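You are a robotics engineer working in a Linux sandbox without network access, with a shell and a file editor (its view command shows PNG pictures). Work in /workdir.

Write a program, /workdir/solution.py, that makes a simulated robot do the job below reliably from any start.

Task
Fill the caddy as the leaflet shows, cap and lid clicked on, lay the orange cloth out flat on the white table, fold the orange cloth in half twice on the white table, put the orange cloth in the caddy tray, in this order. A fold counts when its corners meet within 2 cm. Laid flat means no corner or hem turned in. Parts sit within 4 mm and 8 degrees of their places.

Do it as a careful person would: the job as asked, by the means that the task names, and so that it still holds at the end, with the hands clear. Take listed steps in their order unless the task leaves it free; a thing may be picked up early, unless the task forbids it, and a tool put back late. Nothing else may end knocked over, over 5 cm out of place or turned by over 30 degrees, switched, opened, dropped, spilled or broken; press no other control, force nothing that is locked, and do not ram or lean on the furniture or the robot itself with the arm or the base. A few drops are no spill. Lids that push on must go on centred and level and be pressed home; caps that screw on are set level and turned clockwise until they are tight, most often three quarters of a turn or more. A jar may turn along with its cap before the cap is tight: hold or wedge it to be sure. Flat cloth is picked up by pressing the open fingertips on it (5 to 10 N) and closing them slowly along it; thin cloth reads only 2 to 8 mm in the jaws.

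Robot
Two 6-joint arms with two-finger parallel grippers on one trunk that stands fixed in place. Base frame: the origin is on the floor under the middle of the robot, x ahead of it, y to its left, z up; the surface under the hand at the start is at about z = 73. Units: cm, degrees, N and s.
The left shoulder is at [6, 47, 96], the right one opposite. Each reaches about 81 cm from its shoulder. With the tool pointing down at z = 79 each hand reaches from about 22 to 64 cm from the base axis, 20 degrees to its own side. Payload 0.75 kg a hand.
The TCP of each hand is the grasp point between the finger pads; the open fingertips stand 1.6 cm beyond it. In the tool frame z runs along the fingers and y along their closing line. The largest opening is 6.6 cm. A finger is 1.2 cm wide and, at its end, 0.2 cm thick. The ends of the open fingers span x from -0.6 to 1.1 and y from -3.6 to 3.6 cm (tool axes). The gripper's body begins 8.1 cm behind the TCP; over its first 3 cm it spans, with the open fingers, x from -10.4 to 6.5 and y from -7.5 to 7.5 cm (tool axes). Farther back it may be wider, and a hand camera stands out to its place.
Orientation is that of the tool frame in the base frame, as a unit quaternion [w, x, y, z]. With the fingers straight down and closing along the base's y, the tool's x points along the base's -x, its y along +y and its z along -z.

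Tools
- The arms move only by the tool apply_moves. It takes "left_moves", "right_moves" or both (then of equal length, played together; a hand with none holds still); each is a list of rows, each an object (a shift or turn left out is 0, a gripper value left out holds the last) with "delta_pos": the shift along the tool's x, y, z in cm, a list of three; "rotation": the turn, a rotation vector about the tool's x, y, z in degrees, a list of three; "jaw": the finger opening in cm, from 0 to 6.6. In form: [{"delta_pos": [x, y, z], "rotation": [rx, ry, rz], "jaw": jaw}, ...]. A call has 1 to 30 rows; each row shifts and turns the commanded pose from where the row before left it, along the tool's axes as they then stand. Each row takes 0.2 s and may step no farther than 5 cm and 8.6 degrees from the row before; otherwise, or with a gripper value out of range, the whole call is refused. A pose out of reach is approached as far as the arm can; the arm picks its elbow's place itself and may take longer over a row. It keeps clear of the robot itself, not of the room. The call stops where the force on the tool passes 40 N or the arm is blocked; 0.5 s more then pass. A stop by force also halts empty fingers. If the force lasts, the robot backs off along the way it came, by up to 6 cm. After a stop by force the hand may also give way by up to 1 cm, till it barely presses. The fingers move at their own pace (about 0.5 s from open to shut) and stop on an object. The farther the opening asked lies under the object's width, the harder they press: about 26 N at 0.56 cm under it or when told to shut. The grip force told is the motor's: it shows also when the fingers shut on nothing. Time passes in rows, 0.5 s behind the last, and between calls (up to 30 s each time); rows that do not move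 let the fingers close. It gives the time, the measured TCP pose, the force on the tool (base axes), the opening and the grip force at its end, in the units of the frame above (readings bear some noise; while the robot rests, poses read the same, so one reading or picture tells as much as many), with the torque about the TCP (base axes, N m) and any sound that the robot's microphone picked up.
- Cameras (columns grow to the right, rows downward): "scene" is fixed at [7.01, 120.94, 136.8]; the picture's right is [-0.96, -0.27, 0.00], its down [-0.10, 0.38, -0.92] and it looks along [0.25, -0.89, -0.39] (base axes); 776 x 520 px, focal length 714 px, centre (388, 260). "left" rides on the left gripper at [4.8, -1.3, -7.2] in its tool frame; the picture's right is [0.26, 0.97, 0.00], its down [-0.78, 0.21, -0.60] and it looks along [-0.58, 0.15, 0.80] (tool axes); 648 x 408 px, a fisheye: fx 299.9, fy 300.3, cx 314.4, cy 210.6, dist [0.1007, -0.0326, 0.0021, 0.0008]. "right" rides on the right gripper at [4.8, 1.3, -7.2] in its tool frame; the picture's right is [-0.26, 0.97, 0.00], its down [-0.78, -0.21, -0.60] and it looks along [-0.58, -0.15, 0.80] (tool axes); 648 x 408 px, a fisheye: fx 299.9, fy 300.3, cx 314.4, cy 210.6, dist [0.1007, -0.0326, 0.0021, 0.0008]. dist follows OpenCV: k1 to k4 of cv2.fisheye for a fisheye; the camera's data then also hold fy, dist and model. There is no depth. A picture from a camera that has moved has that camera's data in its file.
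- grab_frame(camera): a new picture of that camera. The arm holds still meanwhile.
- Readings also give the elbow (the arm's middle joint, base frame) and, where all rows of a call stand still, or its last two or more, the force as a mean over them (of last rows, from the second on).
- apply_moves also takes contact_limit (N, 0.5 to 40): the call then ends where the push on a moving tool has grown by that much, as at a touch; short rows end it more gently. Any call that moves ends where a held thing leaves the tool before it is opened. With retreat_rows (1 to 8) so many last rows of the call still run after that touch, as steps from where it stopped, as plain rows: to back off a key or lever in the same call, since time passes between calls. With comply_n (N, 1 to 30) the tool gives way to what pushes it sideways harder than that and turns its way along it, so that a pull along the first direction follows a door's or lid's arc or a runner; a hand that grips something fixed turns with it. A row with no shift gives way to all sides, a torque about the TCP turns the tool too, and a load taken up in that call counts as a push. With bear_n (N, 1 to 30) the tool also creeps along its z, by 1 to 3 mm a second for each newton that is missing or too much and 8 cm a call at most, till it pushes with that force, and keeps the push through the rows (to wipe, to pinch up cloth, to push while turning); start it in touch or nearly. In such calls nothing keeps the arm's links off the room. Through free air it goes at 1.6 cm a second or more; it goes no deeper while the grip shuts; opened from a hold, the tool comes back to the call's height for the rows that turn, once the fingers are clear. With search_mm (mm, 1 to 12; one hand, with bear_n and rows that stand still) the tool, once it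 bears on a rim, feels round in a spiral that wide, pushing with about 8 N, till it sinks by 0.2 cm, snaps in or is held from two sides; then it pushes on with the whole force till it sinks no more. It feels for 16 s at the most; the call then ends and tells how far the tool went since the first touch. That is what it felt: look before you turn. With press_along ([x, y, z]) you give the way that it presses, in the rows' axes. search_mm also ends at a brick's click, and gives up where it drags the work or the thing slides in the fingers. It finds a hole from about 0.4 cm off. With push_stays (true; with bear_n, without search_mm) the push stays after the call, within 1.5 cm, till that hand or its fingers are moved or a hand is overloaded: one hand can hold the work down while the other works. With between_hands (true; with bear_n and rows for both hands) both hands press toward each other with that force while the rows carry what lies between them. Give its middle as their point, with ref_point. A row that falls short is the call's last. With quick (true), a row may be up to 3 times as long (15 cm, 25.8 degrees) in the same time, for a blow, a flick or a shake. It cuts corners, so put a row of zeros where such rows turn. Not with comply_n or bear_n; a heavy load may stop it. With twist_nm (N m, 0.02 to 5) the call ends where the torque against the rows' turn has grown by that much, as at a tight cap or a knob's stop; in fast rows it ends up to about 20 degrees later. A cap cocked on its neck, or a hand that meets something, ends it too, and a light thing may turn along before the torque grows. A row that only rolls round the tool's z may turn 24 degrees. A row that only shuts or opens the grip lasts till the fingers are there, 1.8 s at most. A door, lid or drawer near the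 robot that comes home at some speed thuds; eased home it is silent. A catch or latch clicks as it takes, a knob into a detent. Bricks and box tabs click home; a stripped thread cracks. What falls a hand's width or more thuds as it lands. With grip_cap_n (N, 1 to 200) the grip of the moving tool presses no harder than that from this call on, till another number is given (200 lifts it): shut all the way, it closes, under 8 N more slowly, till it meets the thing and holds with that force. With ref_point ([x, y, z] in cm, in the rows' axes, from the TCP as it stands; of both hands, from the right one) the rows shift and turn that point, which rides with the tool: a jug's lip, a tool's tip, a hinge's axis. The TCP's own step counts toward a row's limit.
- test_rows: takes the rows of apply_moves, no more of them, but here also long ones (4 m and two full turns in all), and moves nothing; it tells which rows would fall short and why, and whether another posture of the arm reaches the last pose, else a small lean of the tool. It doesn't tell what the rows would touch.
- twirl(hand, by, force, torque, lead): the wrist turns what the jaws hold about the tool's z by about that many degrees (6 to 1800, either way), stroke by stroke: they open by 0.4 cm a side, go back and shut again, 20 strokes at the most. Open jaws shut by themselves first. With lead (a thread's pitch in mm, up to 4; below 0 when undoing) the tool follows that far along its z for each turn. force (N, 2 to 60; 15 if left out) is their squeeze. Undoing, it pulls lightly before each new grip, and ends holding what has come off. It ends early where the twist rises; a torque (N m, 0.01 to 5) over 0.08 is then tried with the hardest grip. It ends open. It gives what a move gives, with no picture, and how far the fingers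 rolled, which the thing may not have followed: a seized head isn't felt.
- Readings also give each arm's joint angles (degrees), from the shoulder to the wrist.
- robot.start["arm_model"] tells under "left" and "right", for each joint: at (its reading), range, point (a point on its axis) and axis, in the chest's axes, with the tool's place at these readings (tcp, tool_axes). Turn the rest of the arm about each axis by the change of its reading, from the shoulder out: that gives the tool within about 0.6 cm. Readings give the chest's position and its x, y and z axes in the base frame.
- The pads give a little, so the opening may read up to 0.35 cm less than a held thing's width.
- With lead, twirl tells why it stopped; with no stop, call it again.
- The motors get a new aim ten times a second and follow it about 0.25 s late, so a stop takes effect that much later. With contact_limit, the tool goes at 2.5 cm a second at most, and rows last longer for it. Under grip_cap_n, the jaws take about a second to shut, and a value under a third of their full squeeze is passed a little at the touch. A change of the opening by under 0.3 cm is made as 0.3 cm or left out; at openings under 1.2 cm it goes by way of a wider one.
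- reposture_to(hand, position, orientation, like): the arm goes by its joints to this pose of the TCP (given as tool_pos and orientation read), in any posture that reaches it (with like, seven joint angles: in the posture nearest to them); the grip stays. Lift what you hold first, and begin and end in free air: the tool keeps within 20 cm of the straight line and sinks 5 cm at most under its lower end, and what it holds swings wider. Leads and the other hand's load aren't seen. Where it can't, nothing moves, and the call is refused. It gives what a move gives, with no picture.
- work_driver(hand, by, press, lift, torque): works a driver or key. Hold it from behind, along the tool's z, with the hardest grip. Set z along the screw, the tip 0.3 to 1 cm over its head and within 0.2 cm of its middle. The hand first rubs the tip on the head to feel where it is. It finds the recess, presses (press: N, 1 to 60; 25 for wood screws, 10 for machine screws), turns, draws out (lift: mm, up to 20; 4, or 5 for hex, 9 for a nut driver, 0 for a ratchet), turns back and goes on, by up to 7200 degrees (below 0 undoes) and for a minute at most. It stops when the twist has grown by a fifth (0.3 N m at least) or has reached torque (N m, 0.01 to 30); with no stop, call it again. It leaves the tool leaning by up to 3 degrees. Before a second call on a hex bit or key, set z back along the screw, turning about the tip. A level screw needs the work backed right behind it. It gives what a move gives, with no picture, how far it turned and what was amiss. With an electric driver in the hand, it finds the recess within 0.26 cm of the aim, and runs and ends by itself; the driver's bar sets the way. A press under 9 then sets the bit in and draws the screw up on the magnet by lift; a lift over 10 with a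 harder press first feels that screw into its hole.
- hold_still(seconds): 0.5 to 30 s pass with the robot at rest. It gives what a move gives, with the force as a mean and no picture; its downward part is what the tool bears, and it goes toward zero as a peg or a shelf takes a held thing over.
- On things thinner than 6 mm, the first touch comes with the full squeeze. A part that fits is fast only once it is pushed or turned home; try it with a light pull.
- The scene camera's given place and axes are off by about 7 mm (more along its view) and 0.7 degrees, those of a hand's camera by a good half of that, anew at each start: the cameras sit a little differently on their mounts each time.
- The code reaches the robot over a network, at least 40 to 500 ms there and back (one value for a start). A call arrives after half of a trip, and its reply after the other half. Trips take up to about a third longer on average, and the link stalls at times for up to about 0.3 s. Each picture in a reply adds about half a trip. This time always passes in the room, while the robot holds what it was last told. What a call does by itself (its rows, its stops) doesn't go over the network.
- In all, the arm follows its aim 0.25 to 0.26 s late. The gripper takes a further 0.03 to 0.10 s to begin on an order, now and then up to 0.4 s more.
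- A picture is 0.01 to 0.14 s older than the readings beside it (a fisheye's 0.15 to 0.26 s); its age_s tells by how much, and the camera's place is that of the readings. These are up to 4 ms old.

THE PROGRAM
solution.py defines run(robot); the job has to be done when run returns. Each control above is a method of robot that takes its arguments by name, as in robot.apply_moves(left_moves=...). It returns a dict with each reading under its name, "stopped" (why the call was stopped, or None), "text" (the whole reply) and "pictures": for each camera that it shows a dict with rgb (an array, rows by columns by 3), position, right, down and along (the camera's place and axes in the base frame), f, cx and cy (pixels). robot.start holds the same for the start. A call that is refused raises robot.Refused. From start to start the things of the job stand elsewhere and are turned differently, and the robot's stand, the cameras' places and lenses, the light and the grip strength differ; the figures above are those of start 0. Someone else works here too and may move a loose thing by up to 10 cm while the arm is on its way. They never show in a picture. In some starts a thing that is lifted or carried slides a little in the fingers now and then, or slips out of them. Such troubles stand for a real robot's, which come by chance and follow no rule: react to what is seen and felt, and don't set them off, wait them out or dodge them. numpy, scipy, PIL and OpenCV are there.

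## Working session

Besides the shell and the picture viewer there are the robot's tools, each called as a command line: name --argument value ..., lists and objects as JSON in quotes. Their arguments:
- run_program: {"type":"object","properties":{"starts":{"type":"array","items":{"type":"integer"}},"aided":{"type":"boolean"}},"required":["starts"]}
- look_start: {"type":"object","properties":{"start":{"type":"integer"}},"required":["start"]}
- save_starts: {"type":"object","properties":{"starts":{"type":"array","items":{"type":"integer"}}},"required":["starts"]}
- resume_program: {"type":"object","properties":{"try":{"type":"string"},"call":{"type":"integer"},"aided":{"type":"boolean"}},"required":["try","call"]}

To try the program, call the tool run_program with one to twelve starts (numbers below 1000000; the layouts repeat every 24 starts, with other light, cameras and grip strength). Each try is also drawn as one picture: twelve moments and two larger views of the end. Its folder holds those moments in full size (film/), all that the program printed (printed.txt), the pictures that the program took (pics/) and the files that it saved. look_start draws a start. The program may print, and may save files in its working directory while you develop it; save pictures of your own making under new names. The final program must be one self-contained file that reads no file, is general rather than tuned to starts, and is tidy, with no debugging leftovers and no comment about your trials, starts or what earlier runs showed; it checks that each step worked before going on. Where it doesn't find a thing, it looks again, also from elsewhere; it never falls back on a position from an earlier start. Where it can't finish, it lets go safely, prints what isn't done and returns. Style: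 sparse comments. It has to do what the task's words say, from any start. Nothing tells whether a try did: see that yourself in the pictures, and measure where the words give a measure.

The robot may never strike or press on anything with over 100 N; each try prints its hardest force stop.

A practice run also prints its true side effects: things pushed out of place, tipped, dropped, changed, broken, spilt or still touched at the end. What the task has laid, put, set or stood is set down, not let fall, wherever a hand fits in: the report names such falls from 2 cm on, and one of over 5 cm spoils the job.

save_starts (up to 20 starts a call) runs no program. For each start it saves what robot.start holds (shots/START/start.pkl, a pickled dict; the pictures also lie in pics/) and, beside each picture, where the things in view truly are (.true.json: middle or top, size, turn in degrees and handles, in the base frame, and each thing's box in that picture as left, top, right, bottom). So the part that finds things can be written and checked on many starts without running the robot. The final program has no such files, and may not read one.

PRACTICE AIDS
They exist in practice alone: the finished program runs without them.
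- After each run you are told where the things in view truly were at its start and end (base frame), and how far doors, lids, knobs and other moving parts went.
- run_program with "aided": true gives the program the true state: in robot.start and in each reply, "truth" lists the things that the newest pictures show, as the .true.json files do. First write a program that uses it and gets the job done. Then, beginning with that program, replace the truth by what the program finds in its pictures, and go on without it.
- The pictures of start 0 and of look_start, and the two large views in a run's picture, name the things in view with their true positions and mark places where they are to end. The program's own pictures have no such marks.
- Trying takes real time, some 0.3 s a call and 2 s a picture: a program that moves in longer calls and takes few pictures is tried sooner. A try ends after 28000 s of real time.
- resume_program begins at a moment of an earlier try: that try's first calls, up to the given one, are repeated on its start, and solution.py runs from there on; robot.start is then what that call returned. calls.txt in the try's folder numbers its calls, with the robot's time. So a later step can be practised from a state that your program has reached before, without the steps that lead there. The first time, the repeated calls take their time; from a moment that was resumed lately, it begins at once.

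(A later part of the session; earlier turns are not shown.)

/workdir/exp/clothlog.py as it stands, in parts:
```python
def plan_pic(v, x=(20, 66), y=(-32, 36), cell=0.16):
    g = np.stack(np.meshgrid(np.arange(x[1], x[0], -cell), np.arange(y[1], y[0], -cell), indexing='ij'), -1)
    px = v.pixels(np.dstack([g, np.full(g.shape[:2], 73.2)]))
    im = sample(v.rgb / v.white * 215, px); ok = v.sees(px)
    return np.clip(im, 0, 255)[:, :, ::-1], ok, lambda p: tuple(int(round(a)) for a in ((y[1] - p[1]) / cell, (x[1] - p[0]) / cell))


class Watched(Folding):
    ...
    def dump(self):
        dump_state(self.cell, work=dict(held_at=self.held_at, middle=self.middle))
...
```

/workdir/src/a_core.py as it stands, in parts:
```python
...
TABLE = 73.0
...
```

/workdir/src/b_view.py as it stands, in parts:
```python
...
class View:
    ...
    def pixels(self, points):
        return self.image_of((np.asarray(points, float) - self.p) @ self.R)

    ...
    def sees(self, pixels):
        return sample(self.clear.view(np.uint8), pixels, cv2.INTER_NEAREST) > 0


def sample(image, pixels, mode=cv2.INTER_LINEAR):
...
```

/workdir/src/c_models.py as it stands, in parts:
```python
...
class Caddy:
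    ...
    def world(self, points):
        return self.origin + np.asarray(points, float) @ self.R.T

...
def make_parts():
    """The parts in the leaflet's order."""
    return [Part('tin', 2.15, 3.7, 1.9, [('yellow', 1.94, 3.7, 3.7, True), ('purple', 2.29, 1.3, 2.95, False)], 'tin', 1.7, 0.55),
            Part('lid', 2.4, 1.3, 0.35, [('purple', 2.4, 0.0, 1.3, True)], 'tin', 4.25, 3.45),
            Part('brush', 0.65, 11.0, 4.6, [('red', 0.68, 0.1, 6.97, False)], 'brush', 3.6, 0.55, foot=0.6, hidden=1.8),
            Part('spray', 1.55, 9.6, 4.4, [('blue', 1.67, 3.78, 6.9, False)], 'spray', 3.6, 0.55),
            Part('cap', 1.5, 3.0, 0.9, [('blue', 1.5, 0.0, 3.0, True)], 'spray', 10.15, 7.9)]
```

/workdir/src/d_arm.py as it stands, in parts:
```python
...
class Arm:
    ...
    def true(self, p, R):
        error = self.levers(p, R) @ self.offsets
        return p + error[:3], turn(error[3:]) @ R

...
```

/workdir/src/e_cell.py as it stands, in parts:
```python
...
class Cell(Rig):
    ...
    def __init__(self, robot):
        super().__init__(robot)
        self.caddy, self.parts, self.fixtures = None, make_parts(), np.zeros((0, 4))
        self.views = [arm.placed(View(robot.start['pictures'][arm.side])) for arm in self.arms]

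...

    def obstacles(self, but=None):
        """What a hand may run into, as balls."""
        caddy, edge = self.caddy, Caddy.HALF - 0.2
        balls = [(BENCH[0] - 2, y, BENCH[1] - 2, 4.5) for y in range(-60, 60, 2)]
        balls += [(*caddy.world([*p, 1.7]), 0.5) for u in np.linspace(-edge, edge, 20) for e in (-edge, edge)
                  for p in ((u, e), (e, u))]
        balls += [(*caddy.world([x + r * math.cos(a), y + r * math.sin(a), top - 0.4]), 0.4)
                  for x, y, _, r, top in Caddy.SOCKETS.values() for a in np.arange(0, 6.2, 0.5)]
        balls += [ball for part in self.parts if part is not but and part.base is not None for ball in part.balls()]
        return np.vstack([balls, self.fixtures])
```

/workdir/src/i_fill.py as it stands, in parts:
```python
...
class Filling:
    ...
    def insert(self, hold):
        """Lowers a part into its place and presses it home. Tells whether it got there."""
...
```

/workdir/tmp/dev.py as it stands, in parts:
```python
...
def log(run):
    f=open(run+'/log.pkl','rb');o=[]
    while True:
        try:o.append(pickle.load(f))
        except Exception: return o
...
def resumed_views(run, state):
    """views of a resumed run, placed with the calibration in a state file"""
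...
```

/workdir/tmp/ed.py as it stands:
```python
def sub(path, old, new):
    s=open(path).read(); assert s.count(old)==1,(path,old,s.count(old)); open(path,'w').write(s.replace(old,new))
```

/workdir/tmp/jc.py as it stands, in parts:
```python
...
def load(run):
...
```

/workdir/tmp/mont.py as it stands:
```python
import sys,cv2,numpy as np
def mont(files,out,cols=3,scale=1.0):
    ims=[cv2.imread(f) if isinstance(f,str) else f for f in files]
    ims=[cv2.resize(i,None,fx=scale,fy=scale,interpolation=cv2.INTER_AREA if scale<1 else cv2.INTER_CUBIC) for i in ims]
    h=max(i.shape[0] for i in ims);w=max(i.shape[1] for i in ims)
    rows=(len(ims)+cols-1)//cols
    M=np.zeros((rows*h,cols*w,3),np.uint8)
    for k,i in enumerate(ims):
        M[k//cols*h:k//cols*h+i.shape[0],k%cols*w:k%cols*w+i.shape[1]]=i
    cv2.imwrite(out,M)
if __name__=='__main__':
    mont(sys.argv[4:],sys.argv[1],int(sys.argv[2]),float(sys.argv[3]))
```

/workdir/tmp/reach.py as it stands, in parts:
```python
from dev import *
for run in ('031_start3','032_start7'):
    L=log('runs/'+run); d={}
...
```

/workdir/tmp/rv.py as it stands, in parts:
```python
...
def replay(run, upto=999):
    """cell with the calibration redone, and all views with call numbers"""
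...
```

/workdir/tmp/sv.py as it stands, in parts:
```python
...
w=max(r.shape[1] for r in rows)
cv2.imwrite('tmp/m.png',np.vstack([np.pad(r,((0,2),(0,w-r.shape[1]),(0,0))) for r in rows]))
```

```bash
cd /workdir && cat tmp/rv.py; python3 - <<'E'
import sys; sys.path.insert(0,'tmp')
from dev import *
for s in (0,3,7,21):
    for f in glob.glob(f'shots/{s}/pics/*scene.true.json'):
        d=json.load(open(f)); d=d if isinstance(d,list) else d.get('things',d)
        for t in d:
            if t['name'] in ('white table','leaflet','green t-shirt','brush stand'): print(s,{k:v for k,v in t.items() if k!='box'})
E
```

```text
from dev import *
def note(*a): pass
NAMES=dict(tin='putty tin',lid='putty lid',brush='dust brush',spray='screen spray',cap='spray cap')
def replay(run, upto=999):
    """cell with the calibration redone, and all views with call numbers"""
    class R0: pass
    L=log(run); rb=R0(); S=shots(run); rb.start=dict(L[0][3]); rb.start['pictures']={c:p for n,c,p,r,T in S[:3] if n==0}
    c=Cell(rb); calls=[e[0] for e in L if e[1]=='grab_frame']; V=[]
    T={}; TT={}
    for e in L:
        for t in e[3].get('truth') or []: T[t['name']]=t
        TT[e[0]]=dict(T)
    for k,(n,cam,p,r,_) in zip(calls,[s for s in S if s[0]>0]):
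        if k>upto: break
        if cam=='scene': continue
        arm=getattr(c,cam); arm.read(r); v=arm.placed(View(p)); v.n=k; v.T=TT[k]; v.gap=arm.gap; v.r=r; V.append(v)
    used=[]; c.sight(c.views[1],used)
    for v in V[:6]:
        c.sight(v,used)
        if v.arm is c.left: break
    for v in V+c.views: v.arm.reckon(v)
    return c,V
0 {'name': 'white table', 'top': [56.8, 28.0, 73.0], 'size': [132.0, 64.0], 'yaw': -90.0}
0 {'name': 'brush stand', 'centre': [28.4, -21.0, 74.2], 'size': [3.9, 3.9, 2.4], 'yaw': -84.0, 'tilt': 0, 'foot_top_z': [73.0, 75.4]}
0 {'name': 'leaflet', 'centre': [77.2, -3.2, 86.3], 'size': [42.0, 19.3, 26.5], 'yaw': -91.0, 'tilt': 0, 'foot_top_z': [73.0, 99.5]}
0 {'name': 'green t-shirt', 'centre': [50.2, 49.2, 76.5], 'corners': [[38.7, 52.1, 73.3], [55.3, 40.5, 79.0], [59.8, 48.9, 76.1], [49.1, 61.5, 73.3]], 'top_z': 83.3, 'own_corners': [[52.6, 43.1, 73.1], [47.9, 48.2, 73.1], [51.2, 59.9, 73.1], [54.0, 51.6, 73.1]], 'lies_open': 0.17, 'neck': [52.3, 50.7, 80.7]}
3 {'name': 'white table', 'top': [61.8, 23.0, 73.0], 'size': [132.0, 64.0], 'yaw': -90.0}
3 {'name': 'brush stand', 'centre': [35.6, -30.5, 74.2], 'size': [3.9, 3.9, 2.4], 'yaw': -90.0, 'tilt': 0, 'foot_top_z': [73.0, 75.4]}
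7 {'name': 'white table', 'top': [56.8, 13.0, 73.0], 'size': [132.0, 64.0], 'yaw': -90.0}
7 {'name': 'brush stand', 'centre': [30.2, -44.2, 74.2], 'size': [3.9, 3.9, 2.4], 'yaw': -100.0, 'tilt': 0, 'foot_top_z': [73.0, 75.4]}
7 {'name': 'green t-shirt', 'centre': [50.2, 34.1, 76.5], 'corners': [[38.7, 37.1, 73.3], [55.3, 25.5, 79.0], [59.9, 33.9, 76.1], [49.1, 46.5, 73.3]], 'top_z': 83.3, 'own_corners': [[52.6, 28.1, 73.1], [47.9, 33.2, 73.1], [51.2, 44.9, 73.1], [54.1, 36.6, 73.1]], 'lies_open': 0.17, 'neck': [52.4, 35.7, 80.7]}
21 {'name': 'white table', 'top': [61.8, 23.0, 73.0], 'size': [132.0, 64.0], 'yaw': -90.0}
21 {'name': 'brush stand', 'centre': [33.3, -26.4, 74.2], 'size': [3.9, 3.9, 2.4], 'yaw': -104.0, 'tilt': 0, 'foot_top_z': [73.0, 75.4]}
21 {'name': 'leaflet', 'centre': [79.0, -15.5, 86.3], 'size': [42.0, 19.3, 26.5], 'yaw': -86.0, 'tilt': 0, 'foot_top_z': [73.0, 99.5]}
```

```bash
cd /workdir && cat > tmp/room.py <<'E'
from rv import *
ims=[]
for s in (3,4,21,17,9,10):
    c,V=replay('runs/030_start%d'%s,14)
    views=c.views+V[:4]
    row=[]
    for v in views:
        im,f=plan_pic(v,x=(10,85),y=(-50,60),cell=0.4); row.append(im)
    ims.append(np.hstack(row))
    pickle.dump((c.caddy.origin,[(v) for v in views]),open('/dev/null','wb')) if 0 else None
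cv2.imwrite('tmp/m.png',np.vstack(ims))
E
cd /workdir && time python3 tmp/room.py
```

```text
real	0m33.220s
user	0m33.667s
sys	0m1.557s
```

View /workdir/tmp/m.png

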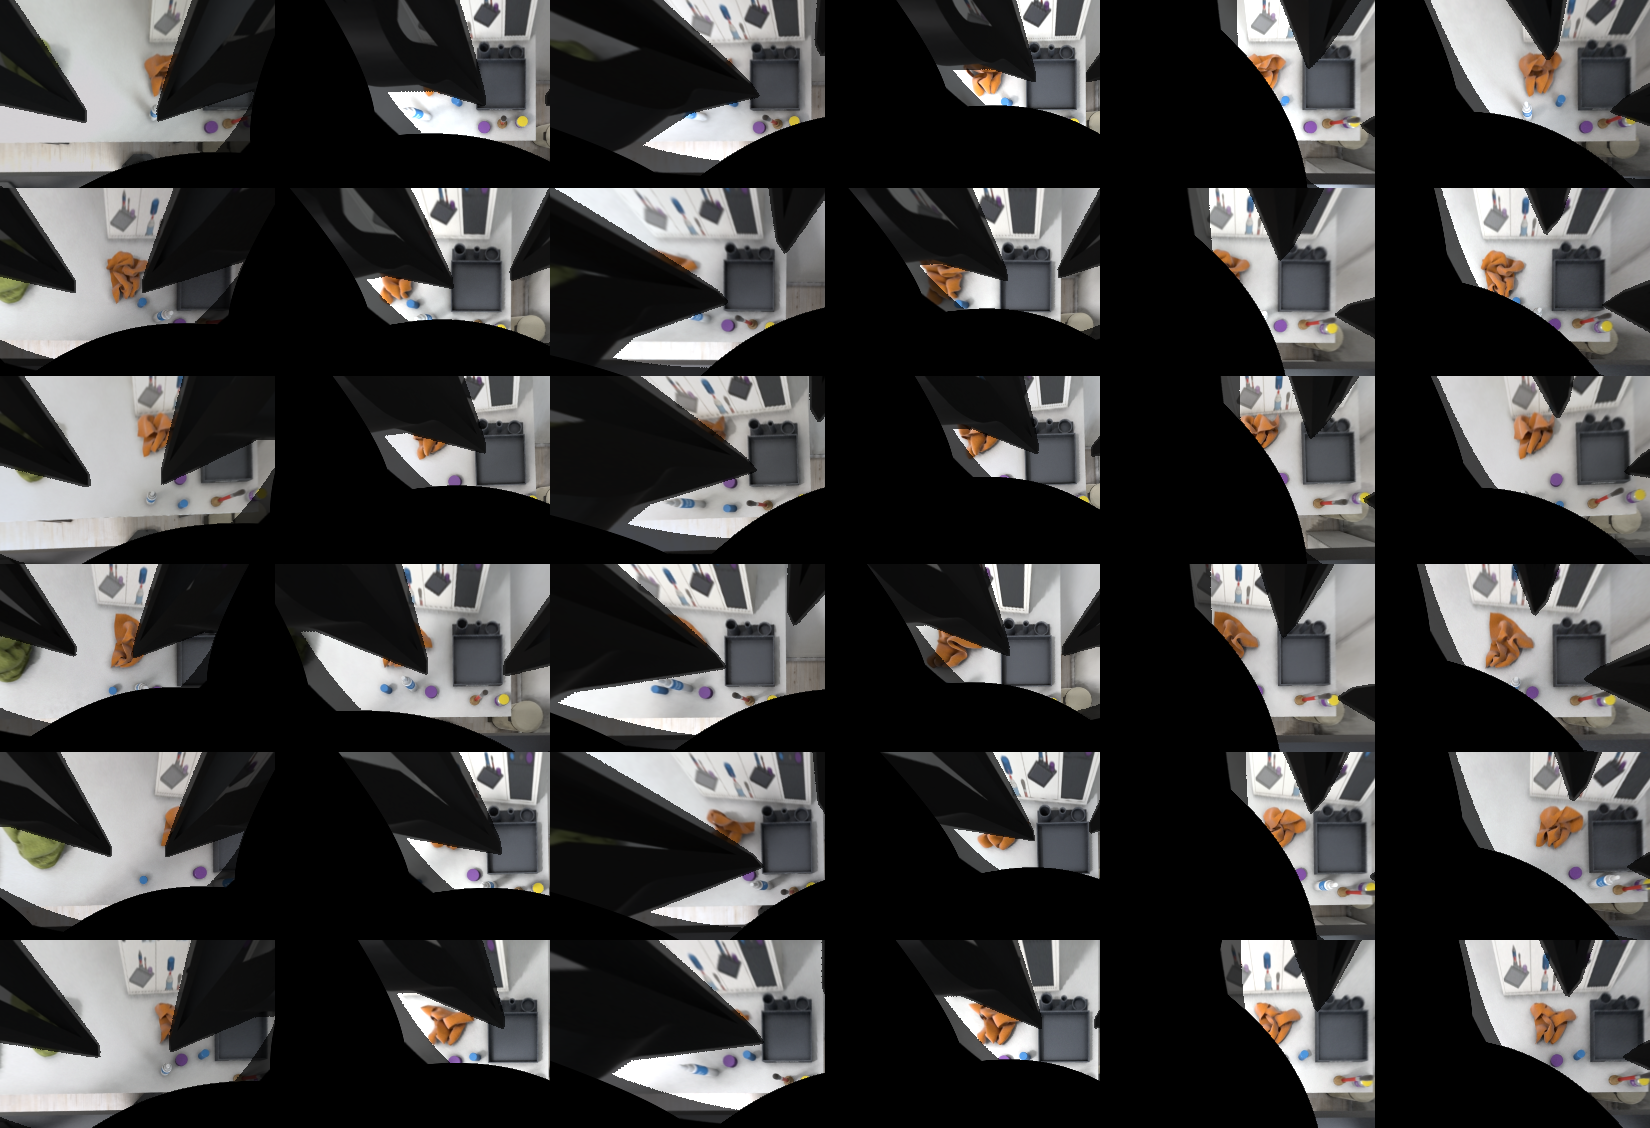

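```bash
cd /workdir && python3 - <<'E'
import sys; sys.path.insert(0,'tmp')
from ed import sub
sub('src/e_cell.py','''    def obstacles(self, but=None):''','''    def free_table(self, views):
        """Front, back, right and left bound of the bare table beside the caddy. What lies beyond is kept clear of."""
        right = self.caddy.world([(x, Caddy.HALF, 0) for x in (-Caddy.HALF, Caddy.END)])[:, 1].max()
        xs, ys = np.arange(19, 80, 0.25), np.arange(right + 2, 45, 0.5)
        grid = np.dstack([*np.meshgrid(xs, ys, indexing='ij'), np.full((len(xs), len(ys)), TABLE)])
        steps, green, printed = [], False, False
        for view in views:
            px = view.pixels(grid)
            hue, saturation, value = np.moveaxis(sample(view.hsv, px, cv2.INTER_NEAREST), -1, 0)
            seen = ndimage.binary_erosion(view.sees(px), iterations=3, border_value=1)
            plain = seen & ~ndimage.binary_dilation(saturation > 0.3, iterations=6)
            shade = np.log(sample(view.rgb, px) + 10)
            steps.append(np.where(plain, np.abs(np.roll(shade, 2, 0) - np.roll(shade, -2, 0)).max(-1), np.nan))
            green = green | seen & (np.abs(hue - 75) < 30) & (saturation > 0.3)
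            printed = printed | plain & (value < 0.7 * ndimage.maximum_filter(value, (7, 1)))
        step = np.ma.median(np.ma.masked_invalid(np.hstack(steps)[:80]), 1).filled(0)
        lines = np.flatnonzero((step == ndimage.maximum_filter1d(step, 9)) & (step > 2.5 * np.median(step) + 0.01))
        self.room_note = step
        front = xs[lines[lines > 2].max(initial=24)]
        back = grid[printed & (grid[..., 0] > front + 36), 0].min(initial=80) - 3
        left = grid[ndimage.binary_opening(green, iterations=2) & (grid[..., 0] < back) & (grid[..., 0] > front), 1].min(initial=45)
        self.fixtures += [(back + 1 + z / 2, y, TABLE + z, 1) for y in np.arange(right - 20, 40, 2) for z in range(0, 27, 2)]
        self.fixtures += [(x, left + 2 + z / 2, TABLE + z, 2) for x in np.arange(front + 12, back, 2) for z in range(0, 8, 2)]
        return front, back, right, left

    def obstacles(self, but=None):''')
sub('src/e_cell.py','return np.vstack([balls, self.fixtures])','return np.array(balls + self.fixtures)')
sub('src/e_cell.py','None, make_parts(), np.zeros((0, 4))','None, make_parts(), []')
E
cat > tmp/room.py <<'E'
from rv import *
for s in (3,4,21,17,9,10,6,8,13,36):
    c,V=replay('runs/030_start%d'%s,14)
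    r=c.free_table(c.views+V[:4]); T=V[3].T
    print(s,np.round(r,1),'true front',T['white table']['top'][0]-32,'leaf',T['leaflet']['centre'][0]-9.6 if 'leaflet' in T else None,'shirt',T['green t-shirt']['centre'][1]-10.5 if 'green t-shirt' in T else None)
    print((c.room_note[:60]*100).round().astype(int))
for run,st in (('031_start3','state015'),('032_start7','state018')):
    st=pickle.load(open('runs/%s/%s.pkl'%(run,st),'rb')); c.caddy=Caddy(); vars(c.caddy).update(st['caddy'])
    V=resumed_views('runs/'+run,'runs/%s/state%03d.pkl'%(run,st['n']))
    V=[v for v in V if v.p[2]>118]; print(run,len(V),np.round(c.free_table(V[-2:]),1)); print((c.room_note[:60]*100).round().astype(int))
E
python3 tmp/room.py
```

```text
3 [ 28.5  67.  -20.8  45. ] true front 29.799999999999997 leaf 68.10000000000001 shirt 33.6
[ 8  8  1  2  2  2  2  2  2  3  3  3  3  2  2  2  3  3  3  3  3  2  2  2  2  2  2  2  2  2  2  2  2  2  2  3 13 19 20 13  7  2  1  1  1  1  1  1  1  1  1  1  1  1  1  1
  1  1  1  1]
4 [ 25.   64.  -10.6  45. ] true front 24.799999999999997 leaf 64.4 shirt 43.7
[16 16  1  1  1  1  1  1  1  1  1  1  1  1  1  1  4 11 17 17 14  8  3  2  2  2  2  2  2  1  1  1  1  2  2  2  2  1  1  1  1  1  1  1  1  2  2  1  1  1  1  1  1  1  1  1
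  1  1  1  1]
21 [ 28.2  67.8 -20.1  45. ] true front 29.799999999999997 leaf 69.4 shirt 33.6
[7 7 2 2 1 1 1 1 1 1 1 1 1 1 1 1 1 1 1 1 1 1 1 1 1 1 1 1 1 1 1 1 2 2 3 4 6 6 5 4 2 1 1 1 1 1 1 1 1 1 1 1 1 1 1 1 1 1 1 1]
17 [ 25.   66.5 -10.8  45. ] true front 24.799999999999997 leaf 66.7 shirt 43.6
[18 25  1  1  1  1  1  1  1  1  1  1  1  1  1  1  4 13 20 21 17  4  1  1  1  1  1  1  1  1  1  1  1  1  1  1  1  1  1  1  1  1  1  1  1  1  1  1  1  1  1  1  1  1  1  1
  1  1  1  1]
9 [ 25.   65.5 -25.   35. ] true front 24.799999999999997 leaf 64.4 shirt 28.6
[ 9  9  1  1  1  1  1  1  1  1  1  1  1  1  2  2  4  9 10  7  4  2  2  1  2  2  2  2  2  2  2  1  1  1  1  1  1  1  1  1  1  1  1  1  1  1  1  1  1  1  1  1  1  1  1  1
  1  1  1  1]
10 [ 25.   62.2 -25.8  39.7] true front 24.799999999999997 leaf 63.199999999999996 shirt 28.6
[17 17  1  1  1  1  1  1  1  1  2  2  2  2  2  2  2  6 13 17 17 12  4  2  1  2  2  2  2  2  2  2  2  2  2  2  2  1  1  1  1  1  1  1  1  2  1  1  1  1  1  1  1  1  1  1
  1  1  1  1]
6 [ 25.   65.2 -15.8  45. ] true front 24.799999999999997 leaf 66.30000000000001 shirt 38.6
[18 18  1  1  0  1  1  1  0  0  0  1  1  1  1  1  4 11 16 15 12  3  1  2  2  2  2  2  2  2  2  2  1  1  1  1  2  2  1  1  1  1  1  1  1  1  1  1  1  1  1  1  1  1  1  1
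  1  1  1  1]
8 [ 25.5  63.8 -20.6  41.9] true front 24.799999999999997 leaf 64.9 shirt 33.6
[29 28  1  1  1  1  1  1  1  1  1  1  1  1  1  3  9 19 24 21 15  4  4  4  4  5  5  5  5  4  4  4  3  3  3  2  2  2  2  2  2  2  2  1  1  1  1  1  1  1  1  1  1  1  1  1
  1  1  1  1]
13 [ 25.   59.2 -15.4  45. ] true front 24.799999999999997 leaf 65.4 shirt 38.6
[26 26  1  1  1  1  2  2  2  2  2  2  2  2  4 14 21 20 18  8  2  2  2  2  2  3  2  2  2  2  3  3  3  2  2  2  2  2  2  2  2  2  2  2  2  2  1  1  1  1  1  1  1  1  1  1
  1  1  1  1]
36 [ 28.   74.2 -15.   45. ] true front 29.799999999999997 leaf 72.30000000000001 shirt 38.6
[13 13  2  1  1  1  1  1  1  1  1  1  1  1  1  1  1  1  1  1  1  1  1  1  1  1  1  2  2  2  2  2  2  3  5  6  8  7  5  4  2  1  1  1  1  1  1  1  1  1  1  1  1  1  1  1
  1  1  1  1]
031_start3 5 [ 28.5  65.2 -20.6  38.9]
[125 124   4   4   3   3   3   2   2   3   3   4   4   3   4   5   4   3   3   3   3   3   3   2   2   3   3   2   2   2   2   1   1   1   2   2   4   7   7   6   4   2
   1   1   1   1   1   1   1   1   0   0   0   0   0   0   0   0   0   0]
032_start7 7 [ 25.   62.  -30.5  26. ]
[74 76  4  3  2  2  2  2  3  2  3  3  3  2  3  3  3  3  3  5 14 11 48 33 22 14  6  3  2  3  3  4  4  4  3  3  3  3  3  3  3  2  2  2  2  1  1  1  1  1  1  1  1  1  1  1
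  1  1  1  1]
```

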